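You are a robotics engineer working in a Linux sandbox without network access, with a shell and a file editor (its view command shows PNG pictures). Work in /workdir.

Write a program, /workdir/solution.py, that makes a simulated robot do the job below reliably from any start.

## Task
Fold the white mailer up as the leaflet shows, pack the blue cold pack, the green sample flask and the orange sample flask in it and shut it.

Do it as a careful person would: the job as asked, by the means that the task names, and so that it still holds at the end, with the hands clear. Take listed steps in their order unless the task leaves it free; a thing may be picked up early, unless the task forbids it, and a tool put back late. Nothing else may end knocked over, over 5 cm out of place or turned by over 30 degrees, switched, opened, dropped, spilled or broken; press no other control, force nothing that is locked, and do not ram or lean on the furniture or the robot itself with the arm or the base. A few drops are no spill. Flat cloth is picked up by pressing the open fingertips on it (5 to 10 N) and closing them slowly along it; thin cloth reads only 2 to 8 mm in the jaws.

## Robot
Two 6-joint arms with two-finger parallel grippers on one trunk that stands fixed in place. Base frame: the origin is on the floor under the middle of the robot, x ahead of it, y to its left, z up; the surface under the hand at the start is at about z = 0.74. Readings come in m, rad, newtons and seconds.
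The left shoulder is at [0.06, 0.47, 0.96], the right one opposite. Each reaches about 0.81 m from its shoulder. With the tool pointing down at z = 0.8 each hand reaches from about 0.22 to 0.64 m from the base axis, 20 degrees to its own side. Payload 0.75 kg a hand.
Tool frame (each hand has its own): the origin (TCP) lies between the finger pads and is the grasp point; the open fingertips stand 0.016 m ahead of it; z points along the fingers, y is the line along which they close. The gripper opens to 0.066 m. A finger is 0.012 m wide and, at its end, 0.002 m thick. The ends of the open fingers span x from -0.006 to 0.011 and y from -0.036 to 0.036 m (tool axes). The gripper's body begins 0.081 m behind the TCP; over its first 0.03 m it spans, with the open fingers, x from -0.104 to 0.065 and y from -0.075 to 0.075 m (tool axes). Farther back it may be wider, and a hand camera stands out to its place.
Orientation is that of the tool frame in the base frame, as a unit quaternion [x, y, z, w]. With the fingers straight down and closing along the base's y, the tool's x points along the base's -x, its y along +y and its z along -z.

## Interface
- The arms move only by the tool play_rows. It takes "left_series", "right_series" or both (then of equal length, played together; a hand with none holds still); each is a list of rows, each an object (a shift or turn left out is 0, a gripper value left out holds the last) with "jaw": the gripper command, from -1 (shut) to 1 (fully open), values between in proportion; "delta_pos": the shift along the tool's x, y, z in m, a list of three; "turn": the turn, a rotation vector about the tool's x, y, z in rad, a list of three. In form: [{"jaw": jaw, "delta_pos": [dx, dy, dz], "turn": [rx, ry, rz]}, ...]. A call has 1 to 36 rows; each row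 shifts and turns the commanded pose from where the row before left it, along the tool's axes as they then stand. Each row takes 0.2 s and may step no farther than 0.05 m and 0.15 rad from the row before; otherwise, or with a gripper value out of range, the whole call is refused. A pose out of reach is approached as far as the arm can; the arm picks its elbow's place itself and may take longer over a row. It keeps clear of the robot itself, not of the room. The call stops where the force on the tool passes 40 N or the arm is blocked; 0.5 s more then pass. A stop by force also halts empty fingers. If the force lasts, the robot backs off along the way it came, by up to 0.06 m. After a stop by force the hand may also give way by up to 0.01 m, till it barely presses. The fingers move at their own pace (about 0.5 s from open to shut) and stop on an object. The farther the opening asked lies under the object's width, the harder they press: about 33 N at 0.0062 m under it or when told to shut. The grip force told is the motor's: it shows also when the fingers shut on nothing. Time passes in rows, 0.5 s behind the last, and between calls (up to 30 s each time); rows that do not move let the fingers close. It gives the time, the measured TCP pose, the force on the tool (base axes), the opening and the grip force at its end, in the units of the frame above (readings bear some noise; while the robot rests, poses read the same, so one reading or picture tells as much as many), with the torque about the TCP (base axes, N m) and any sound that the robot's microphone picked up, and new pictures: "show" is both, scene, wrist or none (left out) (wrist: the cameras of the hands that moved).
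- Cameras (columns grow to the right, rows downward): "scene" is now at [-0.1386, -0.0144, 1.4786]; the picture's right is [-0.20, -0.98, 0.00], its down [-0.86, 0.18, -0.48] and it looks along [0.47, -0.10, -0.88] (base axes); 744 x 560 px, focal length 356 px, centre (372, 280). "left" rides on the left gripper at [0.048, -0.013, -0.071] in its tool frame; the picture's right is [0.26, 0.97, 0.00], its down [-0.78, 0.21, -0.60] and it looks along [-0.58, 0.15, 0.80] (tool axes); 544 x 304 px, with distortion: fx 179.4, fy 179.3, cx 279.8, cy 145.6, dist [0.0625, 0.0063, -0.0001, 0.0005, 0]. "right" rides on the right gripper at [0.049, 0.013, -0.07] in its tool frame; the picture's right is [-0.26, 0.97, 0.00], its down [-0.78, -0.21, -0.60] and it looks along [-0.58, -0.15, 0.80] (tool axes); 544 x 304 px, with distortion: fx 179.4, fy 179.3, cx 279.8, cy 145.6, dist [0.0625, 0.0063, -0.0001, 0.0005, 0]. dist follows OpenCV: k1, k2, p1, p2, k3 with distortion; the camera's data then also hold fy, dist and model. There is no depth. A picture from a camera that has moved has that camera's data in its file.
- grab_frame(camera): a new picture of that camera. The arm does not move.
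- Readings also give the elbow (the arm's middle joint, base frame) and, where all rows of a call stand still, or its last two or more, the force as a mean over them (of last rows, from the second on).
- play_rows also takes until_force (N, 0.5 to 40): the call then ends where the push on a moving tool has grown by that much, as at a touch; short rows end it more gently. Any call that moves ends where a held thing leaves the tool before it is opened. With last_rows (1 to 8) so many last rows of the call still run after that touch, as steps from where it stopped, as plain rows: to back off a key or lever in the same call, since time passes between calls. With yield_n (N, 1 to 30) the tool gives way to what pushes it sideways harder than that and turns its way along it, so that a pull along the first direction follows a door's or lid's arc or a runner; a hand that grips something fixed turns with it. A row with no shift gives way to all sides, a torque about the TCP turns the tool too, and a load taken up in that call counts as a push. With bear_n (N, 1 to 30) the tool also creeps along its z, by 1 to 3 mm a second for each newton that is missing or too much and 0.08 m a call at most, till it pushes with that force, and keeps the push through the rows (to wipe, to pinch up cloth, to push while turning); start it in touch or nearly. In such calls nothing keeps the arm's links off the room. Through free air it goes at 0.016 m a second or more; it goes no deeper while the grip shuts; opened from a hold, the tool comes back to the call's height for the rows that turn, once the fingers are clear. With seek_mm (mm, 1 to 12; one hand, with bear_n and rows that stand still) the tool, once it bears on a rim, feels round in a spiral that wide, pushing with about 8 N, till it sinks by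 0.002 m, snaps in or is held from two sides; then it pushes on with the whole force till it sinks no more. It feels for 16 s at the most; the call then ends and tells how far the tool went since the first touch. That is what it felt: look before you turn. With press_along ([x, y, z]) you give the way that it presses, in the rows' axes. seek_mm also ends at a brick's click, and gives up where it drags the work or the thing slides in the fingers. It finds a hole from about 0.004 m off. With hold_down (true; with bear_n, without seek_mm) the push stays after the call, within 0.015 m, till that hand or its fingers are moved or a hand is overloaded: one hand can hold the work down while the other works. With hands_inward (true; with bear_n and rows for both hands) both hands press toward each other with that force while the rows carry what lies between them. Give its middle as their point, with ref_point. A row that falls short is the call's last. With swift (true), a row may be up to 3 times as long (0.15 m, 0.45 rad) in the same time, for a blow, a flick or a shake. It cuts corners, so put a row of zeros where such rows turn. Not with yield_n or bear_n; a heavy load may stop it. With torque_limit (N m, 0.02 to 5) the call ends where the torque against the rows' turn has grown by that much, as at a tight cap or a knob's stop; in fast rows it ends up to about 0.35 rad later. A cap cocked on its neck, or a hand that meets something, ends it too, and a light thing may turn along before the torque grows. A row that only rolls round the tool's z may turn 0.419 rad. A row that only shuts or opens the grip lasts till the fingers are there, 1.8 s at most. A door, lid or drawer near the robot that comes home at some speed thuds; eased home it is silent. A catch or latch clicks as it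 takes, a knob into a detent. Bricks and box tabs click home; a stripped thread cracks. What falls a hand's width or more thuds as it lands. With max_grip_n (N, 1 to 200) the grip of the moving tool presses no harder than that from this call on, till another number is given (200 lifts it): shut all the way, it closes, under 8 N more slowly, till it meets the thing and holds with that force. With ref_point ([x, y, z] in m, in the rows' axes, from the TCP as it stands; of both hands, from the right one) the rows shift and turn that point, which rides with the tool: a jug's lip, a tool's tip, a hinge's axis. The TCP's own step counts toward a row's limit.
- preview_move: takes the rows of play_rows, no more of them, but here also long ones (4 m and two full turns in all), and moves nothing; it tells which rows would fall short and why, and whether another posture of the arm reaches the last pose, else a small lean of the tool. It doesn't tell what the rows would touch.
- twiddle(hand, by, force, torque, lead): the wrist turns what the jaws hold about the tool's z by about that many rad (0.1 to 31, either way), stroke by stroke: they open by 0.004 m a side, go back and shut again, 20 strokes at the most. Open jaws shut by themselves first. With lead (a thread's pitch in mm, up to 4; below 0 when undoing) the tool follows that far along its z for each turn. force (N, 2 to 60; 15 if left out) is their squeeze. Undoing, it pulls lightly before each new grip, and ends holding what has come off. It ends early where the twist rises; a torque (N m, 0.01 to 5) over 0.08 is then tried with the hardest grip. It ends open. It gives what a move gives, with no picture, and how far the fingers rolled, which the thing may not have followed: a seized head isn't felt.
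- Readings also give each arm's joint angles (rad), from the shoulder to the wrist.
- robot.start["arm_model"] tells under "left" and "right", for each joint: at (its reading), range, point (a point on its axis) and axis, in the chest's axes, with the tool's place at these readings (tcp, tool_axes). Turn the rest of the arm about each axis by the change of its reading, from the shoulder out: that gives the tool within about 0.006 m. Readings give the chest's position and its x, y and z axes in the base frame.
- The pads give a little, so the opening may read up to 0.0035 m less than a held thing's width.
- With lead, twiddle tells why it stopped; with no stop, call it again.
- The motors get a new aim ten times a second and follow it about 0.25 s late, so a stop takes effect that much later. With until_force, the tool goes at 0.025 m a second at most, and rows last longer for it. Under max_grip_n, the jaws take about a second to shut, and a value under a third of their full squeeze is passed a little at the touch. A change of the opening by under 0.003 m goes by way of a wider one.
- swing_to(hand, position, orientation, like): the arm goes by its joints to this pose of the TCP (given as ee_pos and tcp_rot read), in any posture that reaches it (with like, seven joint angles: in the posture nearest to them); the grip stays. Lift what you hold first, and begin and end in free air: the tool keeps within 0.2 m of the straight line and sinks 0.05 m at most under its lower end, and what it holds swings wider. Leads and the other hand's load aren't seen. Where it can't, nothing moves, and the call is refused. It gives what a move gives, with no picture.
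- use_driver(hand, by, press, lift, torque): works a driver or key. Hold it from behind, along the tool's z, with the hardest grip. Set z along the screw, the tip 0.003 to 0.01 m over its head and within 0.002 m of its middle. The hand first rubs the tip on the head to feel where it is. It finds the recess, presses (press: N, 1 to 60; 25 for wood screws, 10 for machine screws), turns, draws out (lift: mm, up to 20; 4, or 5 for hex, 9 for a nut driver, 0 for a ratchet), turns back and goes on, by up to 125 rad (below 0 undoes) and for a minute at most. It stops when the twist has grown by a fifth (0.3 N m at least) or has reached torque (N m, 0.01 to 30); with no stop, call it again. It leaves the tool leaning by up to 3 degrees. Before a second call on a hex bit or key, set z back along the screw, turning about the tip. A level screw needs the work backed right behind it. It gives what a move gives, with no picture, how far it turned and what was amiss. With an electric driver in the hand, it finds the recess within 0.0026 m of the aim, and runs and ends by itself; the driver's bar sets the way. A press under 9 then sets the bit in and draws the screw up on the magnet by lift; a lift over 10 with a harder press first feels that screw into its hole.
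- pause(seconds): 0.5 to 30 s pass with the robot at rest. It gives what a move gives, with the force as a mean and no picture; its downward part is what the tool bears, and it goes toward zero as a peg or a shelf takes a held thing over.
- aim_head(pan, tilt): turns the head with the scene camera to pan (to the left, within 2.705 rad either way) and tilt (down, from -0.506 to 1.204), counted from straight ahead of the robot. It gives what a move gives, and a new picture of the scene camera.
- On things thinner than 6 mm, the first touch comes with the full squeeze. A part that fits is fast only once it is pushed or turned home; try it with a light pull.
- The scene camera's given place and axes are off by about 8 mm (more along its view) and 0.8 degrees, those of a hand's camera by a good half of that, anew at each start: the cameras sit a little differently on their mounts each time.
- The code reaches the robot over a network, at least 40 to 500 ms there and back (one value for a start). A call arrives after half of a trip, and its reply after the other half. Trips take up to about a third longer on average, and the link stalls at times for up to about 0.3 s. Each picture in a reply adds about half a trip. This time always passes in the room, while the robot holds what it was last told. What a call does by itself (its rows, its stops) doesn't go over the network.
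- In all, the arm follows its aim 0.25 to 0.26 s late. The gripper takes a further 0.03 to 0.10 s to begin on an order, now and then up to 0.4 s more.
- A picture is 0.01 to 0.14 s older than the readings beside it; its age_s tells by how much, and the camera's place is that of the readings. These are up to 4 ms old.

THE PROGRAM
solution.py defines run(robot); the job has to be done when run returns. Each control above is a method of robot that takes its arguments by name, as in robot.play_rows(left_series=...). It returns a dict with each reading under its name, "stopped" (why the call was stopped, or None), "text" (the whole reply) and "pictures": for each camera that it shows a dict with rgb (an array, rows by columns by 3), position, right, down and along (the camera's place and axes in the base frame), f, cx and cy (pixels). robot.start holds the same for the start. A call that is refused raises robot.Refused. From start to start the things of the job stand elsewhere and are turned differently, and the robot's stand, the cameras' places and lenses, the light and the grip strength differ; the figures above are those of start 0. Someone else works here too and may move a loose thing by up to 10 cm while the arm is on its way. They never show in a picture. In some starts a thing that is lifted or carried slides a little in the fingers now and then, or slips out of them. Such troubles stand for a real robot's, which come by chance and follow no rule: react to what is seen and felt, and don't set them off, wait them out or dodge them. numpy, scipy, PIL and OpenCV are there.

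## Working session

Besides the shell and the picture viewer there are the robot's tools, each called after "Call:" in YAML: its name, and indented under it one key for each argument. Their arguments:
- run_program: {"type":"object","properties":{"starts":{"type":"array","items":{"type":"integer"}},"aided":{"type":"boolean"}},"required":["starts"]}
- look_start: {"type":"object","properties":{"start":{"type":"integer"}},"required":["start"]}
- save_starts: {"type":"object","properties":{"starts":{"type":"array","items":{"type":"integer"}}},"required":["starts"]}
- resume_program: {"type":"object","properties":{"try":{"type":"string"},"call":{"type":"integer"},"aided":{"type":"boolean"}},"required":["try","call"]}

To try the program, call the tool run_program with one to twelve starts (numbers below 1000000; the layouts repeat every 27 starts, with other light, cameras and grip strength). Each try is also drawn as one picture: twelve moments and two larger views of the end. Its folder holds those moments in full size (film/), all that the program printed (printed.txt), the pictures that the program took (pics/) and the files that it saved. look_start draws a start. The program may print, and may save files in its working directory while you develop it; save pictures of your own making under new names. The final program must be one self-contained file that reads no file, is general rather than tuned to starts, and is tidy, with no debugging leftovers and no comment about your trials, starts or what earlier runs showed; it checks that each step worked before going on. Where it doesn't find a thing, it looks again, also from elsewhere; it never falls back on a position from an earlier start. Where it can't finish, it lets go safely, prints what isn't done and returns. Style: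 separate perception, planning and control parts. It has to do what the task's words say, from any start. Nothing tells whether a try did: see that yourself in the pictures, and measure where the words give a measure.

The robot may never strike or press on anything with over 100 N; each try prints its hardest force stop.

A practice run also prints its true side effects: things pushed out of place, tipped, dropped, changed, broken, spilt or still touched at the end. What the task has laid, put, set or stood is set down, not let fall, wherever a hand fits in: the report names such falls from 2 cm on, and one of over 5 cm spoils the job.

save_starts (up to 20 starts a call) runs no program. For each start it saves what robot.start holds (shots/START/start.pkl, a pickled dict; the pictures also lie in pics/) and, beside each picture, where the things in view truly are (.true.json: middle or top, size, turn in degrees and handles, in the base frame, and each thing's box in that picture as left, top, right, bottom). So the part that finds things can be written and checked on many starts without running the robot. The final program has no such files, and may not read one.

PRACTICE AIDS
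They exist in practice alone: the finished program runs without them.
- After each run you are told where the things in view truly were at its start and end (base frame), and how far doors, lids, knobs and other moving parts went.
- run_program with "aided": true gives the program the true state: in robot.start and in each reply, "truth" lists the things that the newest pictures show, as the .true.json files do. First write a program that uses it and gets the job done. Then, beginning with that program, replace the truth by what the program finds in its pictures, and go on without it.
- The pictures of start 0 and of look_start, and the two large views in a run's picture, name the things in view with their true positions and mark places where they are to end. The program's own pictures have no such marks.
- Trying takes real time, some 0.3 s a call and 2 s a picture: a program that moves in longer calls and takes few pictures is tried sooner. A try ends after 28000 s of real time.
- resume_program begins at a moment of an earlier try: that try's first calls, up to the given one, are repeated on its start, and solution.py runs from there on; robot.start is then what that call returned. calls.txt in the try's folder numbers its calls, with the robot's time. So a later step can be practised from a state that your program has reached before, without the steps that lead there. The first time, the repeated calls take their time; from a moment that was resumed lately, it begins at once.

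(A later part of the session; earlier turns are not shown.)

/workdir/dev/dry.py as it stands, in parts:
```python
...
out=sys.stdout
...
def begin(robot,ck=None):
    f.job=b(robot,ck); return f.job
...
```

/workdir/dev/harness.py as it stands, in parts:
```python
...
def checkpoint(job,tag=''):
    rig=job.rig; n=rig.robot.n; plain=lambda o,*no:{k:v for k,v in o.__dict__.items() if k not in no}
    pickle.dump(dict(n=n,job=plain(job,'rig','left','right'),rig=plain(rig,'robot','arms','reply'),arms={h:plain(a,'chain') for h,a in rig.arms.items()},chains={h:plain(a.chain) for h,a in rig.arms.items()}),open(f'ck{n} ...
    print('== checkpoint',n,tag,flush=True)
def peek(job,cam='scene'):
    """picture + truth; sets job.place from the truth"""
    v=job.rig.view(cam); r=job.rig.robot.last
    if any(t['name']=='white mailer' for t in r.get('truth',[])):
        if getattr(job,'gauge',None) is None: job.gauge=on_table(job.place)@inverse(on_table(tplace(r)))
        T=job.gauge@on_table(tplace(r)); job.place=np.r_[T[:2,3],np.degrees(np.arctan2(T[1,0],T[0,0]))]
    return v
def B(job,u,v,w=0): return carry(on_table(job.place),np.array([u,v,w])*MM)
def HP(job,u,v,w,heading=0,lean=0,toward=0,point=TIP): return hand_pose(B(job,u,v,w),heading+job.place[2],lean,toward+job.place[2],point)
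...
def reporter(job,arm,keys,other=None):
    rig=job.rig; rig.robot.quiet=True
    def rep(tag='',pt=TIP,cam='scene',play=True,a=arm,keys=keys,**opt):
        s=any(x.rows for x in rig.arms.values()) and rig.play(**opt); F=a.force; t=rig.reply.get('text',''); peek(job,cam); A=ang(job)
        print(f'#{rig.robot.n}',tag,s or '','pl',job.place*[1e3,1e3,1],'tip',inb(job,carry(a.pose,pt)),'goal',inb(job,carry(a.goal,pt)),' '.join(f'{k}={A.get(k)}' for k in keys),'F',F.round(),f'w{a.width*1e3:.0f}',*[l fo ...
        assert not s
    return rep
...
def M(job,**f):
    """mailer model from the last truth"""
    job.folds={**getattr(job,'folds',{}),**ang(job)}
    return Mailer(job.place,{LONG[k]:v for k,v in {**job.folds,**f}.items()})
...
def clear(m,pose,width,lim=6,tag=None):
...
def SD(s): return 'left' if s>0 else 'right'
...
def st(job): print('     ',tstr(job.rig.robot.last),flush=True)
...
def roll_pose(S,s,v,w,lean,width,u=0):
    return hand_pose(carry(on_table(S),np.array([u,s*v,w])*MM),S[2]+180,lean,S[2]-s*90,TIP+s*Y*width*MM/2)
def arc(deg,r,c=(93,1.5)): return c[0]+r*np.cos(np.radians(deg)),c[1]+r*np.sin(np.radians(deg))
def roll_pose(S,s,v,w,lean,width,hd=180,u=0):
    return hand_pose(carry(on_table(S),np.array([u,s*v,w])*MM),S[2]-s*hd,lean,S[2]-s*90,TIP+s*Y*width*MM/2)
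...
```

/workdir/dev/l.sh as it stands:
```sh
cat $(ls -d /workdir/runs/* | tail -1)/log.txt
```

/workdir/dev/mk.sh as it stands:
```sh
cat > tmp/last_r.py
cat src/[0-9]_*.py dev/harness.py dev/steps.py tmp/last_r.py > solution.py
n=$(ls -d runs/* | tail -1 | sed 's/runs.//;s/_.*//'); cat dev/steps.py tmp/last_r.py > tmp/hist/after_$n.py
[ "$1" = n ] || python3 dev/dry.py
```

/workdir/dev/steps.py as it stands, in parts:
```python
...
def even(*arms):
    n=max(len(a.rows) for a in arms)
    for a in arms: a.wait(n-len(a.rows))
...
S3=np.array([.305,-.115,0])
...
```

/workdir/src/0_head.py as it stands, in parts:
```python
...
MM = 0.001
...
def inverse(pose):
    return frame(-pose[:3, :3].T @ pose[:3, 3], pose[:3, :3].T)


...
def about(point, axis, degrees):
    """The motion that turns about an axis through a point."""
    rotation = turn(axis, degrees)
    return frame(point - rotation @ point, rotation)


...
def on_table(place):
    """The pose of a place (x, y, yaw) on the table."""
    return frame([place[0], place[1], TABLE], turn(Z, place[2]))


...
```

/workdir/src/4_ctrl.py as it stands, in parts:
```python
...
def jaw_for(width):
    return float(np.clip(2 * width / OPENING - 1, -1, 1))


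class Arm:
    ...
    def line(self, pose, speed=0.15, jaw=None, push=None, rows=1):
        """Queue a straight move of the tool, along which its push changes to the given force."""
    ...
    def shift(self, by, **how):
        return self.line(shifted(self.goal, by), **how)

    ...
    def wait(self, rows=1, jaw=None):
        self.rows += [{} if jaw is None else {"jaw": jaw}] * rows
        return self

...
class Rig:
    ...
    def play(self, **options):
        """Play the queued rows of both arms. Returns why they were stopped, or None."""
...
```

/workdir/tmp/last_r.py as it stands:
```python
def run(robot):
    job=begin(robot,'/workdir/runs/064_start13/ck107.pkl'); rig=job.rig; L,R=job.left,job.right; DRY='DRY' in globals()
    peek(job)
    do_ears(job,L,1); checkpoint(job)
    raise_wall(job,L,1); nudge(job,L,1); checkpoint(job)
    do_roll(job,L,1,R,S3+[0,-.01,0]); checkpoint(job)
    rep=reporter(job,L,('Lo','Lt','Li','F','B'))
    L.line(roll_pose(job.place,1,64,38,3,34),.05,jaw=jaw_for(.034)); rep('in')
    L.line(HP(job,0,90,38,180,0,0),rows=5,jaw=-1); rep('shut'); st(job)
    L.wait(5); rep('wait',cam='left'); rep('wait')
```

```bash
cd /workdir; sh dev/l.sh | cut -c1-220
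```

```text
#108 t0 grab scene base [0.33, -0.192, 0.742] yaw 4 tilt 0 | F=90 B=86 LBe=-25 RBe=-30 Lo=1 Li=21 
#110 start  pl [ 335.1 -191.2    4.1] tip [-86.6 125.1  29.7] goal [-86.8 123.7  27. ] LFe=-1.3 F=90.0 B=86.2 lid=None F [-4. 10.  2.] w0
#112 90  pl [ 335.3 -192.     3.5] tip [-18.9  98.1  26.9] goal [-16.3  96.7  27. ] LFe=87.8 F=90.5 B=86.2 lid=None F [-7. 10.  3.] w0
   clear 90 f+/left front ear 1; f-/left front ear 1
#114 158  pl [ 334.5 -192.2    3.8] tip [-28.8  58.2  27.8] goal [-37.1  53.9  27. ] LFe=153.1 F=90.3 B=86.2 lid=None F [-4. 13.  4.] w0
   clear 158 f-/left front ear -1
#116 rest  pl [ 334.3 -192.2    4.1] tip [-11.3 164.3  66.4] goal [-10.6 165.2  67. ] LFe=79.9 F=90.3 B=86.2 lid=None F [  5. -10.  -4.] w0
      base [0.329, -0.194, 0.741] yaw 4 tilt 0 | F=90 B=86 LFe=80 LBe=-25 Li=20
#118 start  pl [ 334.3 -192.2    4.1] tip [ 95.4 111.9  28.8] goal [ 97.1 110.6  27. ] LBe=-24.0 F=90.3 B=86.3 lid=None F [-8.  9.  3.] w0
#120 20  pl [ 334.1 -192.     4.2] tip [ 51.  132.3  24.8] goal [ 49.5 131.8  27. ] LBe=16.7 F=90.3 B=93.3 lid=None F [ 8. -7. -6.] w0
   clear 20 f-/left back ear -1
#122 98  pl [ 333.3 -191.5    4.6] tip [26.8 92.5 27.4] goal [17.5 87.9 27. ] LBe=93.7 F=90.6 B=92.3 lid=None F [-5. 11.  4.] w0
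   clear 98 f+/left back ear -1; f+/left wing 2; f-/left back ear -0
#124 rest  pl [ 333.1 -191.5    4.6] tip [ 21.9 176.3  67.2] goal [ 22.9 177.3  67. ] LBe=47.0 F=90.6 B=92.3 lid=None F [ 6. -7. -6.] w0
      base [0.328, -0.193, 0.741] yaw 5 tilt 0 | F=91 B=92 LFe=80 LBe=47 Li=20
#126 start  pl [ 333.1 -191.5    4.6] tip [ 44.5 133.8  43.4] goal [ 45.4 131.1  42. ] LBe=47.0 F=90.6 B=92.3 lid=None F [-4. 10.  2.] w0
#128 100  pl [ 333.1 -191.5    4.6] tip [22.1 90.8 33.7] goal [15.8 87.5 30. ] LBe=96.9 F=90.6 B=91.9 lid=-5.1 F [-3. 14.  5.] w0
   clear 100 f+/left front ear -1; f+/left back ear -1; f-/left front ear -1; mount/PLATE 11
#130 152  pl [ 333.5 -192.1    4.4] tip [31.7 56.2 30.6] goal [33.8 55.1 30. ] LBe=141.8 F=90.5 B=79.3 lid=-5.6 F [-7. 17.  3.] w0
   clear 152 f+/left back ear -0; f-/left front ear -1; f-/left back ear 1
#132 rest  pl [ 330.7 -190.3    6.1] tip [ 19.  161.5  75.1] goal [ 19.1 161.4  75.3] LBe=73.3 F=90.4 B=79.3 lid=None F [  4. -11.  -4.] w0
      base [0.325, -0.192, 0.741] yaw 6 tilt 0 | F=90 B=79 LFe=72 LBe=73 Li=20
== checkpoint 132 
#134 in  pl [ 331.1 -190.5    5.9] tip [ -2.4 207.   37. ] goal [ -1.1 207.   34.4] Lo=0.0 Lt=0.1 Li=20.5 LFe=72.1 LBe=73.3 F=90.5 B=79.3 F [-3.  5.  5.] w66
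#136 shut  pl [ 331.1 -190.3    5.9] tip [ -2.3 203.5  38. ] goal [ -1.2 206.8  34.4] Lo=5.3 Lt=6.2 Li=31.9 LFe=72.1 LBe=73.2 F=90.5 B=79.4 F [-1.  3.  4.] w2
#138 20  pl [ 330.9 -188.7    6.5] tip [ -1.9 191.7  65. ] goal [  0.9 190.6  69.4] Lo=17.1 Lt=8.0 Li=32.1 LFe=73.3 LBe=73.2 F=87.8 B=80.1 F [ 1. -2. -8.] w2
   clear  f+/left inner -1
#140 40  pl [ 332.3 -187.7    6.3] tip [ -0.8 171.6  96.1] goal [ -1.4 168.3  97. ] Lo=33.0 Lt=6.4 Li=29.0 LFe=82.0 LBe=73.4 F=88.2 B=82.3 F [-5. 11.  0.] w2
   clear  f+/left inner -1
#142 60  pl [ 332.5 -188.3    5.7] tip [ -1.5 148.6 115.5] goal [ -3.1 143.5 116.2] Lo=52.1 Lt=2.4 Li=20.8 LFe=86.3 LBe=81.0 F=89.2 B=82.3 F [-6. 15. -0.] w2
   clear  f+/left inner -1
#144 85  pl [ 332.5 -189.3    5.7] tip [ -1.  111.  128.1] goal [ -2.7 107.3 127.5] Lo=78.5 Lt=-4.1 Li=7.8 LFe=88.7 LBe=87.1 F=89.7 B=81.8 F [-9. 19. -1.] w2
   clear  f+/left inner -1
#146 off  pl [ 332.6 -189.6    5.5] tip [ -3.9 117.2 167.4] goal [ -3.2 115.5 171.8] Lo=None Lt=1.1 Li=20.6 LFe=85.0 LBe=74.3 F=89.8 B=81.7 F [ 0. -1. -5.] w30
      base [0.327, -0.191, 0.744] yaw 5 tilt 2 | F=90 B=82 LFe=85 LBe=74 RBe=-29 Lt=1 Li=21 Ro=2
#148 nudge  pl [ 334.5 -192.3    3.9] tip [ 33.9 131.3 140.9] goal [ 29.7 128.8 140. ] F=90.3 B=88.6 lid=None Lw=31.7 F [ 9. -9. -1.] w0
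#150 nudged  pl [ 331.9 -191.1    5.4] tip [ 54.8 174.4 163.7] goal [ 57.2 172.1 165. ] F=90.2 B=88.1 lid=None Lw=12.0 F [ 6. -8. -3.] w0
      base [0.326, -0.193, 0.743] yaw 5 tilt 1 | F=90 B=88 LFe=80 RBe=-29 Lt=1 Li=20 Ro=1 Lw=12 Rw=-1
== checkpoint 150 
#152 (205, 95)  pl [ 332.1 -191.1    5.4] tip [ -1.9 205.6  97.6] goal [ -0.5 205.   95. ] Lo=16.1 Lt=1.1 Li=20.5 LFe=None LBe=72.8 F=90.1 B=87.8 F [ 2. -0.  4.] w0
   clear  
#154 (153, 87)  pl [ 332.3 -191.3    5.2] tip [ -1.4 154.1  87.8] goal [ -0.6 152.9  86.7] Lo=16.7 Lt=1.1 Li=20.5 LFe=80.4 LBe=72.8 F=90.0 B=87.7 F [-5.  9.  1.] w0
   clear  
#156 (125, 99)  pl [ 332.3 -191.3    5.2] tip [ -1.2 126.5  98.9] goal [ -0.  124.5  98.5] Lo=17.0 Lt=1.1 Li=20.5 LFe=80.5 LBe=72.8 F=90.0 B=87.6 F [-6. 10.  1.] w0
   clear  
#158 slid  pl [ 313.4 -123.7   -2.4] tip [-15.4 122.3  99.4] goal [-13.5 122.7  98.5] Lo=20.9 Lt=1.1 Li=20.5 LFe=80.0 LBe=73.3 F=89.2 B=85.8 F [ 5. -8. -4.] w0
      base [0.308, -0.125, 0.741] yaw -2 tilt 0 | F=89 B=86 LFe=80 LBe=73 Lo=21 Lt=1 Li=20 Ro=1 Lw=12
== checkpoint 158 
#160 (97, 103)  pl [ 313.4 -123.7   -2.4] tip [ -1.6 107.7  99.9] goal [ -0.9 105.5  99.1] Lo=20.9 Lt=1.1 Li=20.5 LFe=80.1 LBe=73.3 F=89.3 B=85.8 F [-6.  9.  0.] w20
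   clear  
#162 (71, 103)  pl [ 313.4 -123.7   -2.3] tip [-1.8 93.9 96.6] goal [ 0.  92.5 95.5] Lo=20.9 Lt=1.1 Li=20.5 LFe=80.2 LBe=73.3 F=89.3 B=None F [-6. 11.  1.] w45
   clear  
#164 (50, 100)  pl [ 313.4 -123.7   -2.4] tip [-1.7 81.2 92.5] goal [-0.  79.8 91.5] Lo=20.9 Lt=1.1 Li=20.5 LFe=80.3 LBe=73.3 F=89.3 B=85.8 F [-7. 11.  0.] w62
   clear  
#166 (39, 84)  pl [ 313.4 -123.7   -2.4] tip [-0.8 71.3 76.6] goal [-0.  69.8 75.2] Lo=20.9 Lt=1.1 Li=20.5 LFe=80.4 LBe=73.3 F=89.4 B=85.8 F [-6. 12.  1.] w62
   clear  
#168 (41, 62)  pl [ 313.4 -123.7   -2.4] tip [ 0.  71.6 56.1] goal [-0.  70.1 54.7] Lo=20.9 Lt=1.1 Li=20.5 LFe=None LBe=73.3 F=89.4 B=85.8 F [-5. 14.  0.] w60
   clear  f-/left front ear 1
#170 (50, 45)  pl [ 313.4 -123.7   -2.4] tip [-0.5 75.2 42.9] goal [-0.  73.8 41.7] Lo=23.7 Lt=1.1 Li=20.5 LFe=None LBe=73.3 F=89.5 B=85.6 F [-5. 13.  2.] w48
   clear  f-/left front ear -1; f-/left back ear 0
== checkpoint 170 
#172 in  pl [ 313.4 -123.7   -2.4] tip [-0.2 81.9 38.2] goal [-0.  81.  37.1] Lo=23.7 Lt=1.1 Li=20.5 F=89.6 B=85.6 F [-7. 15.  2.] w34
#174 shut  pl [ 313.4 -123.7   -2.4] tip [ 0.5 90.2 38.3] goal [ 0. 90. 38.] Lo=23.7 Lt=1.1 Li=20.5 F=89.6 B=85.6 F [-5. 11.  1.] w2
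      base [0.308, -0.125, 0.741] yaw -2 tilt 0 | F=90 B=86 LBe=73 Lo=24 Lt=1 Li=20 Ro=1 lid=-5 Lw=12
#176 wait  pl [ 313.4 -123.7   -2.4] tip [ 0.6 90.9 38.2] goal [ 0. 90. 38.] Lo=23.7 Lt=1.0 Li=20.5 F=89.6 B=85.6 F [-6. 14.  0.] w2
#177 wait  pl [ 313.4 -123.7   -2.4] tip [ 0.6 90.9 38.2] goal [ 0. 90. 38.] Lo=23.7 Lt=1.0 Li=20.5 F=89.5 B=85.6 F [-6. 14.  0.] w2
```

```bash
cd /workdir
cat >> dev/steps.py <<'E'
def do_roll(job,a,s,b,slide=None):
    k=SD(s)[0].upper(); rep=reporter(job,a,(k+'o',k+'t',k+'i',k+'Fe',k+'Be','F','B')); DRY='DRY' in globals()
    def go(*pts,speed=.08,tag=None):
        for v,w,lean,width,hd in pts: a.line(roll_pose(job.place,s,v,w,lean,width,hd),speed,jaw=jaw_for(width*MM))
        rep(tag or (round(v),round(w))); clear(M(job),a.pose,a.width,1,tag='')
    lean=lambda d: b.line(about(B(job,-59,0,1.5),on_table(job.place)[:3,1],d)@b.goal,rows=3)
    if slide is not None: lean(-6)
    go((275,130,42,0,95),(262,35,45,0,90),speed=.15)
    go((215,30,45,0,90),(198,40,44,0,95))
    go((*arc(30,100),42,0,105))
    go((*arc(50,100),38,0,130))
    go((*arc(70,100),32,0,155))
    if slide is not None:
        lean(6); rig=job.rig; rig.play(); peek(job)
        T=on_table(slide)@inverse(on_table(job.place)); F=b.push; b.shift(O,push=F*.4); a.wait(1); a.line(T@a.goal,.06); b.line(T@b.goal,.06); even(a,b); b.shift(O,push=F)
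        if DRY: job.place=slide
        rep('slid'); st(job)
    checkpoint(job)
    go((*arc(88,102),26,20,175)); go((*arc(102,104),20,45,180))
    for p in ((50,100,16,62),(39,84,16,64),(41,62,14,60),(50,45,8,48)): go((*p,180))
E
cat > tmp/r.py <<'E'
def run(robot):
    job=begin(robot,'/workdir/runs/066_start13/ck150.pkl'); rig=job.rig; L,R=job.left,job.right; DRY='DRY' in globals()
    peek(job)
    do_roll(job,L,1,R,S3+[0,-.01,0]); checkpoint(job)
    rep=reporter(job,L,('Lo','Lt','Li','F','B'))
    L.line(roll_pose(job.place,1,64,38,3,34),.05,jaw=jaw_for(.034)); rep('in')
    L.line(HP(job,0,90,38,180,0,0),rows=5,jaw=-1); rep('shut'); st(job)
    L.wait(5); rep('wait',cam='left'); rep('wait')
E
sh dev/mk.sh < tmp/r.py
```

```text
dry ok, sim s 23
```

Call:
resume_program:
  try: "066_start13"
  call: 150
  aided: true

```text
start 13: the program ran to its end; ended at 244 s after 34 calls; force stops 0; side effects: sample box front is still touched; sample box left side is still touched; sample box left inner is still touched; picture: runs/067_start13/film.png
truly, at the start (base frame, m): white mailer middle [0.295, -0.243, 0.741], turned -92.0 degrees; blue cold pack middle [0.355, 0.093, 0.748], turned 11.0 degrees; white mailer inside top [0.299, -0.243, 0.743], turned -92.0 degrees; green sample flask middle [0.508, -0.024, 0.749], turned -65.0 degrees; orange sample flask middle [0.545, -0.453, 0.749], turned -124.0 degrees; white mailer right back ear middle [0.386, -0.362, 0.741], turned to 0.0 degrees (shut 90.0, open 0.0); white mailer right lid wing middle [0.482, -0.359, 0.741], turned to 0.0 degrees (shut 90.0, open 0.0); white mailer left inner wall middle [0.303, -0.031, 0.741], turned to 0.0 degrees (shut 90.0, open 0.0); white mailer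 left wall top middle [0.301, -0.071, 0.741], turned to 0.0 degrees (shut 90.0, open 0.0); white mailer left outer wall middle [0.3, -0.112, 0.741], turned to -0.0 degrees (shut 90.0, open 0.0); white mailer right wall top middle [0.289, -0.414, 0.741], turned to 0.0 degrees (shut 90.0, open 0.0); white mailer right outer wall middle [0.291, -0.374, 0.741], turned to -0.0 degrees (shut 90.0, open 0.0); white mailer right inner wall middle [0.288, -0.455, 0.741], turned to 0.0 degrees (shut 90.0, open 0.0); white mailer back wall middle [0.392, -0.246, 0.741], turned to -0.0 degrees (shut 90.0, open 0.0); white mailer lid middle [0.487, -0.249, 0.741], turned to -0.0 degrees (shut 90.0, open 0.0); white mailer left front ear middle [0.204, -0.123, 0.741], turned to -0.0 degrees (shut 90.0, open 0.0)
truly, at the end (base frame, m): white mailer middle [0.312, -0.128, 0.741], turned -92.0 degrees; blue cold pack middle [0.315, 0.128, 0.748], turned 24.0 degrees; white mailer inside top [0.316, -0.128, 0.743], turned -92.0 degrees; orange sample flask middle [0.54, -0.388, 0.749], turned -125.0 degrees; white mailer left inner wall middle [0.315, -0.041, 0.783], turned to 121.8 degrees (shut 90.0, open 0.0); white mailer left outer wall middle [0.316, -0.035, 0.779], turned to 90.4 degrees (shut 90.0, open 0.0); white mailer left wall top middle [0.315, -0.038, 0.818], turned to 57.7 degrees (shut 90.0, open 0.0); white mailer right front ear middle [0.25, -0.242, 0.778], turned to 0.3 degrees (shut 90.0, open 0.0); white mailer front wall middle [0.254, -0.126, 0.779], turned to 90.5 degrees (shut 90.0, open 0.0); white mailer right outer wall middle [0.308, -0.259, 0.742], turned to 0.5 degrees (shut 90.0, open 0.0); white mailer back wall middle [0.377, -0.13, 0.779],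 turned to 81.2 degrees (shut 90.0, open 0.0); white mailer right wall top middle [0.306, -0.3, 0.742], turned to 0.2 degrees (shut 90.0, open 0.0); white mailer right back ear middle [0.384, -0.245, 0.775], turned to -25.5 degrees (shut 90.0, open 0.0); white mailer lid middle [0.397, -0.131, 0.871], turned to -5.1 degrees (shut 90.0, open 0.0); white mailer right inner wall middle [0.305, -0.34, 0.743], turned to 0.1 degrees (shut 90.0, open 0.0); white mailer right lid wing middle [0.393, -0.241, 0.871], turned to -1.0 degrees (shut 90.0, open 0.0)
truly, parts that move: white mailer right back ear turns from 90 (shut) to 0 (open) degrees: 0 at the start, -30.5 to 0 on the way, -25.5 at the end; white mailer right lid wing turns from 90 (shut) to 0 (open) degrees: 0 at the start, -1 to 0 on the way, -1 at the end; white mailer left inner wall turns from 90 (shut) to 0 (open) degrees: 0 at the start, 0 to 122.5 on the way, 121.8 at the end; white mailer left wall top turns from 90 (shut) to 0 (open) degrees: 0 at the start, -4.1 to 57.7 on the way, 57.7 at the end; white mailer left outer wall turns from 90 (shut) to 0 (open) degrees: -0 at the start, -0 to 90.4 on the way, 90.4 at the end; white mailer right wall top turns from 90 (shut) to 0 (open) degrees: 0 at the start, -0.1 to 0.2 on the way, 0.2 at the end; white mailer right outer wall turns from 90 (shut) to 0 (open) degrees: -0 at the start, -0.1 to 2.3 on the way, 0.5 at the end; white mailer right inner wall turns from 90 (shut) to 0 (open) degrees: 0 at the start, -0.1 to 0.1 on the way, 0.1 at the end
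```

```bash
cd /workdir; sh dev/l.sh | cut -c1-220
```

```text
#151 t0 grab scene base [0.327, -0.193, 0.743] yaw 5 tilt 1 | F=90 B=88 LFe=80 RBe=-29 Lt=1 Li=20 Ro=1 Lw=12 Rw=-1 
#153 (262, 35)  pl [ 328.7 -189.3    4.8] tip [  0.2 259.4  38. ] goal [  0.7 259.9  35. ] Lo=24.3 Lt=1.1 Li=20.5 LFe=79.8 LBe=None F=85.7 B=85.5 F [-4.  5.  4.] w0
   clear  
#155 (198, 40)  pl [ 328.5 -189.3    4.5] tip [ -0.1 198.   43.9] goal [ -0.6 198.   40. ] Lo=27.1 Lt=1.1 Li=20.5 LFe=79.8 LBe=73.8 F=85.7 B=84.7 F [-4.  5.  0.] w0
   clear  f+/left inner -1; f-/left inner -0
#157 (180, 51)  pl [ 328.5 -189.5    4.4] tip [  0.7 180.3  56.1] goal [ -0.4 179.8  51.5] Lo=36.2 Lt=2.1 Li=22.8 LFe=79.8 LBe=75.1 F=85.7 B=82.3 F [-4.  8.  3.] w0
   clear  f+/left inner -1
#159 (157, 78)  pl [ 328.1 -189.5    4.6] tip [  0.5 159.9  76.9] goal [  1.  157.2  78.1] Lo=49.5 Lt=2.5 Li=22.9 LFe=83.0 LBe=78.3 F=85.6 B=79.9 F [ 0.  1. -6.] w0
   clear  f+/left inner -1
#161 (127, 95)  pl [ 327.9 -189.5    4.6] tip [ -0.3 129.9  96.5] goal [  0.2 127.2  95.5] Lo=65.0 Lt=3.4 Li=24.6 LFe=85.8 LBe=83.2 F=85.6 B=79.8 F [-6. 11.  1.] w0
   clear  f+/left inner -1; f-/left inner 0
#165 slid  pl [ 318.2 -126.5   -2.1] tip [-17.4 129.2  96.2] goal [-17.  127.9  95.5] Lo=66.1 Lt=3.1 Li=23.4 LFe=88.3 LBe=84.0 F=90.7 B=81.0 F [ 5. -8. -4.] w0
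      base [0.313, -0.128, 0.741] yaw -2 tilt 0 | F=91 B=81 LFe=88 LBe=84 Lo=66 Lt=3 Li=23 Ro=1 Lw=12
== checkpoint 165 
#167 (97, 103)  pl [ 318.2 -126.5   -2.1] tip [ -1.7 108.2 100.4] goal [ -0.9 105.5  99.1] Lo=82.1 Lt=3.2 Li=23.5 LFe=None LBe=87.7 F=90.6 B=80.7 F [-6. 10.  1.] w20
   clear  f+/left inner -1
#169 (71, 103)  pl [ 318.2 -126.5   -2.1] tip [ 1.3 95.7 97.4] goal [-0.  92.5 95.5] Lo=90.3 Lt=8.5 Li=31.9 LFe=None LBe=90.0 F=90.6 B=80.7 F [-5. 12.  2.] w45
   clear  f+/left inner -1
#171 (50, 100)  pl [ 318.2 -126.5   -2.1] tip [ 3.3 84.6 93.8] goal [-0.  79.8 91.5] Lo=90.3 Lt=16.0 Li=46.2 LFe=None LBe=90.1 F=90.5 B=80.7 F [-7. 15.  1.] w61
   clear  f+/left inner -1
#173 (39, 84)  pl [ 318.2 -126.5   -2.1] tip [ 3.4 73.  78.7] goal [-0.  69.8 75.2] Lo=90.3 Lt=26.1 Li=58.0 LFe=None LBe=90.1 F=90.5 B=80.7 F [-6. 13.  4.] w62
   clear  f+/left inner -1
#175 (41, 62)  pl [ 318.2 -126.5   -2.1] tip [ 3.2 71.6 59.4] goal [-0.  70.1 54.7] Lo=90.3 Lt=27.3 Li=80.7 LFe=None LBe=90.0 F=90.5 B=80.7 F [-3. 11.  4.] w60
   clear  f+/left inner -1
#177 (50, 45)  pl [ 318.2 -126.3   -2. ] tip [ 1.6 73.9 46.5] goal [ 0.2 73.6 41.7] Lo=86.6 Lt=24.6 Li=105.2 LFe=None LBe=88.8 F=90.5 B=80.7 F [-7. 14.  4.] w48
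   clear  f+/left inner -1; f-/left outer 1
== checkpoint 177 
#179 in  pl [ 317.6 -126.3   -2. ] tip [ 2.  80.  42.3] goal [ 0.6 81.  37.1] Lo=89.3 Lt=22.5 Li=122.1 F=90.5 B=80.8 F [-6. 14.  2.] w35
#181 shut  pl [ 317.6 -126.5   -2. ] tip [ 1.5 89.5 40.7] goal [ 0.  90.2 38. ] Lo=90.4 Lt=57.2 Li=122.3 F=90.5 B=81.0 F [-6. 14.  1.] w8
      base [0.312, -0.128, 0.742] yaw -2 tilt 0 | F=90 B=81 LBe=90 RBe=-26 Lo=90 Lt=57 Li=122 Ro=0 Lw=12
#183 wait  pl [ 317.6 -126.3   -2. ] tip [ 1.2 89.4 40.6] goal [ 0. 90. 38.] Lo=90.4 Lt=57.6 Li=121.9 F=90.5 B=81.2 F [-4.  9.  2.] w8
#184 wait  pl [ 317.6 -126.3   -2. ] tip [ 1.2 89.4 40.6] goal [ 0. 90. 38.] Lo=90.4 Lt=57.7 Li=121.9 F=90.5 B=81.2 F [-4.  9.  2.] w8
```

```bash
cd /workdir; cat > tmp/r.py <<'E'
def run(robot):
    job=begin(robot,'/workdir/runs/067_start13/ck177.pkl'); rig=job.rig; L,R=job.left,job.right; DRY='DRY' in globals()
    peek(job)
    rep=reporter(job,L,('Lo','Lt','Li','F','B'))
    L.line(roll_pose(job.place,1,64,46,3,34),.05,jaw=jaw_for(.034)); rep('in')
    L.line(HP(job,0,90,50,180,0,0),rows=5,jaw=-1); rep('shut',max_grip_n=8); st(job)
    for w,g in ((42,8),(34,8),(26,15),(20,15)):
        L.line(HP(job,0,90,w,180,0,0),rows=5,jaw=-1); rep(f'{w} {g}',max_grip_n=g)
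    L.wait(10); rep('wait',cam='left'); L.wait(10); rep('wait')
    L.wait(3,jaw=jaw_for(.016)).line(HP(job,0,90,55,180,0,0),rows=3); rep('up',max_grip_n=200)
    L.wait(3,jaw=-1); rep('hard')
    for w in (48,42,36,30):
        L.line(HP(job,0,90,w,180,0,0),rows=5,jaw=-1).wait(5); rep(f'{w} hard')
E
sh dev/mk.sh < tmp/r.py
```

```text
dry ok, sim s 29
```

Call:
resume_program:
  try: "067_start13"
  call: 177
  aided: true

```text
start 13: the program ran to its end; ended at 275 s after 29 calls; force stops 0; side effects: sample box front is still touched; sample box left side is still touched; sample box left inner is still touched; picture: runs/068_start13/film.png
truly, at the start (base frame, m): white mailer middle [0.295, -0.243, 0.741], turned -92.0 degrees; blue cold pack middle [0.355, 0.093, 0.748], turned 11.0 degrees; white mailer inside top [0.299, -0.243, 0.743], turned -92.0 degrees; green sample flask middle [0.508, -0.024, 0.749], turned -65.0 degrees; orange sample flask middle [0.545, -0.453, 0.749], turned -124.0 degrees; white mailer right back ear middle [0.386, -0.362, 0.741], turned to 0.0 degrees (shut 90.0, open 0.0); white mailer right lid wing middle [0.482, -0.359, 0.741], turned to 0.0 degrees (shut 90.0, open 0.0); white mailer left inner wall middle [0.303, -0.031, 0.741], turned to 0.0 degrees (shut 90.0, open 0.0); white mailer left wall top middle [0.301, -0.071, 0.741], turned to 0.0 degrees (shut 90.0, open 0.0); white mailer left outer wall middle [0.3, -0.112, 0.741], turned to -0.0 degrees (shut 90.0, open 0.0); white mailer right wall top middle [0.289, -0.414, 0.741], turned to 0.0 degrees (shut 90.0, open 0.0); white mailer right outer wall middle [0.291, -0.374, 0.741], turned to -0.0 degrees (shut 90.0, open 0.0);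 white mailer right inner wall middle [0.288, -0.455, 0.741], turned to 0.0 degrees (shut 90.0, open 0.0); white mailer back wall middle [0.392, -0.246, 0.741], turned to -0.0 degrees (shut 90.0, open 0.0); white mailer lid middle [0.487, -0.249, 0.741], turned to -0.0 degrees (shut 90.0, open 0.0); white mailer left front ear middle [0.204, -0.123, 0.741], turned to -0.0 degrees (shut 90.0, open 0.0)
truly, at the end (base frame, m): white mailer middle [0.311, -0.127, 0.741], turned -91.0 degrees; blue cold pack middle [0.315, 0.128, 0.748], turned 24.0 degrees; white mailer inside top [0.315, -0.127, 0.743], turned -91.0 degrees; orange sample flask middle [0.54, -0.388, 0.749], turned -125.0 degrees; white mailer left wall top middle [0.314, -0.037, 0.818], turned to 59.1 degrees (shut 90.0, open 0.0); white mailer left inner wall middle [0.313, -0.04, 0.783], turned to 120.5 degrees (shut 90.0, open 0.0); white mailer left outer wall middle [0.314, -0.034, 0.779], turned to 90.4 degrees (shut 90.0, open 0.0); white mailer right front ear middle [0.25, -0.242, 0.778], turned to 0.3 degrees (shut 90.0, open 0.0); white mailer front wall middle [0.253, -0.126, 0.779], turned to 90.6 degrees (shut 90.0, open 0.0); white mailer right outer wall middle [0.308, -0.258, 0.742], turned to 0.5 degrees (shut 90.0, open 0.0); white mailer back wall middle [0.376, -0.129, 0.779], turned to 81.8 degrees (shut 90.0, open 0.0); white mailer right wall top middle [0.307, -0.299, 0.742], turned to 0.2 degrees (shut 90.0, open 0.0); white mailer lid middle [0.394, -0.129, 0.872], turned to -5.2 degrees (shut 90.0, open 0.0); white mailer right back ear middle [0.384, -0.243, 0.776], turned to -25.5 degrees (shut 90.0, open 0.0); white mailer right inner wall middle [0.306, -0.339, 0.743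], turned to 0.0 degrees (shut 90.0, open 0.0); white mailer right lid wing middle [0.392, -0.239, 0.871], turned to -1.0 degrees (shut 90.0, open 0.0)
truly, parts that move: white mailer right back ear turns from 90 (shut) to 0 (open) degrees: 0 at the start, -29 to 0 on the way, -25.5 at the end; white mailer right lid wing turns from 90 (shut) to 0 (open) degrees: 0 at the start, -1 to 0 on the way, -1 at the end; white mailer left inner wall turns from 90 (shut) to 0 (open) degrees: 0 at the start, 0 to 129.9 on the way, 120.5 at the end; white mailer left wall top turns from 90 (shut) to 0 (open) degrees: 0 at the start, 0 to 60.5 on the way, 59.1 at the end; white mailer left outer wall turns from 90 (shut) to 0 (open) degrees: -0 at the start, -0 to 90.4 on the way, 90.4 at the end; white mailer right wall top turns from 90 (shut) to 0 (open) degrees: 0 at the start, 0 to 0.2 on the way, 0.2 at the end; white mailer right outer wall turns from 90 (shut) to 0 (open) degrees: -0 at the start, -0 to 0.9 on the way, 0.5 at the end; white mailer right inner wall turns from 90 (shut) to 0 (open) degrees: 0 at the start, -0.1 to 0 on the way, 0 at the end
```

```bash
cd /workdir; sh dev/l.sh | cut -c1-220
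```

```text
#178 t0 grab scene base [0.313, -0.128, 0.741] yaw -2 tilt 0 | F=90 B=81 LFe=89 LBe=89 Lo=87 Li=105 Ro=1 lid=-5 Lw=12 
#180 in  pl [ 318.2 -126.3   -2. ] tip [-0.3 78.9 48.9] goal [-0.  81.  45.1] Lo=88.8 Lt=None Li=118.1 F=90.5 B=80.7 F [-7. 13.  1.] w32
#182 shut  pl [ 316.4 -125.3   -1.1] tip [-1.6 83.7 52.3] goal [ 3.3 89.  50. ] Lo=90.3 Lt=None Li=129.5 F=90.5 B=80.9 F [-7. 12.  0.] w20
      base [0.311, -0.127, 0.741] yaw -1 tilt 0 | F=90 B=81 LFe=90 LBe=90 Lo=90 Li=130 Ro=1 lid=-5 Lw=12
#184 42 8  pl [ 316.4 -125.3   -1.1] tip [-1.5 86.  49.2] goal [-0. 90. 42.] Lo=90.3 Lt=None Li=125.6 F=90.5 B=81.0 F [ 5. -8.  9.] w16
#186 34 8  pl [ 316.4 -125.3   -1.1] tip [-1.4 87.8 41.5] goal [-0. 90. 34.] Lo=90.3 Lt=None Li=122.8 F=90.5 B=81.1 F [ 1. -1. 11.] w13
#188 26 15  pl [ 316.4 -125.3   -1.1] tip [-1.2 89.4 38.6] goal [-0. 90. 26.] Lo=90.4 Lt=None Li=120.8 F=90.5 B=81.2 F [-2.  5. 14.] w8
#190 20 15  pl [ 316.4 -125.3   -1.1] tip [-0.9 89.2 38.1] goal [-0. 90. 20.] Lo=90.3 Lt=None Li=119.7 F=90.5 B=81.3 F [-4. 10. 20.] w8
#192 wait  pl [ 316.6 -125.5   -1.4] tip [-1.4 89.3 37.7] goal [-0.8 90.2 20. ] Lo=90.3 Lt=60.3 Li=119.3 F=90.5 B=81.5 F [-4. 11. 20.] w8
#194 wait  pl [ 316.6 -125.7   -1.4] tip [-1.3 89.4 37.7] goal [-0.8 90.4 20. ] Lo=90.3 Lt=60.5 Li=119.1 F=90.5 B=81.6 F [-4. 10. 20.] w8
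#196 up  pl [ 316.4 -125.1   -1.1] tip [-3.3 89.2 50.5] goal [ 0.8 89.4 55. ] Lo=89.9 Lt=50.3 Li=117.6 F=90.6 B=81.6 F [ 1. -4. -7.] w17
#198 hard  pl [ 316.4 -125.3   -1.1] tip [-2.7 89.6 52.5] goal [ 0.8 89.6 55. ] Lo=90.4 Lt=57.4 Li=122.0 F=90.7 B=81.7 F [  9. -18.   0.] w8
#200 48 hard  pl [ 316.4 -125.3   -1.1] tip [-2.4 89.6 52.3] goal [-0. 90. 48.] Lo=90.4 Lt=58.5 Li=121.1 F=90.7 B=81.7 F [ 5. -7.  6.] w8
#202 42 hard  pl [ 316.4 -125.3   -1.1] tip [-2.3 89.5 52.2] goal [-0. 90. 42.] Lo=90.4 Lt=58.7 Li=120.9 F=90.7 B=81.7 F [ 2. -5. 14.] w8
#204 36 hard  pl [ 316.4 -125.3   -1.1] tip [-2.2 89.3 52.2] goal [-0. 90. 36.] Lo=90.4 Lt=58.9 Li=120.7 F=90.7 B=81.7 F [-2.  8. 17.] w8
#206 30 hard  pl [ 316.6 -125.5   -1.4] tip [-2.8 89.6 51.9] goal [-0.8 90.2 30. ] Lo=90.4 Lt=59.1 Li=120.5 F=90.6 B=81.8 F [-2.  5. 23.] w8
```

```bash
cd /workdir; ls; ls src dev tmp | head -100; wc -l src/*.py dev/*.py
```

```text
dev
pics
runs
shots
solution.py
src
start0
tmp
dev:
design.py
dry.py
exp_lib.py
fingfit.py
flatfit.py
harness.py
kin.py
l.sh
lib0.py
mk.sh
mont.py
off.py
steps.py

src:
0_head.py
1_model.py
2_percept.py
3_kin.py
4_ctrl.py
5_plan.py
6_job.py

tmp:
D.pkl
a.png
b.png
blank.png
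dry
e.py
geo.py
hist
k1.py
k2.py
l1.py
last_r.py
lay.py
lay0.png
lay1.png
leaf.png
m.png
m0.png
m12.png
m18.png
m24.png
m6.png
outline.py
p1.py
r.py
r1.py
r_AB.py
r_long.py
rect.py
ref.npy
run.py
t.py
t1.py
t2.py
t3.py
t4.py
t5.py
t6.py
v1.py
w1.png
w3.png
   86 src/0_head.py
  100 src/1_model.py
  205 src/2_percept.py
   76 src/3_kin.py
  174 src/4_ctrl.py
   16 src/5_plan.py
   36 src/6_job.py
   64 dev/design.py
   33 dev/dry.py
   55 dev/exp_lib.py
   52 dev/fingfit.py
   47 dev/flatfit.py
  265 dev/harness.py
   23 dev/kin.py
   17 dev/lib0.py
   19 dev/mont.py
   14 dev/off.py
  144 dev/steps.py
 1426 total
```

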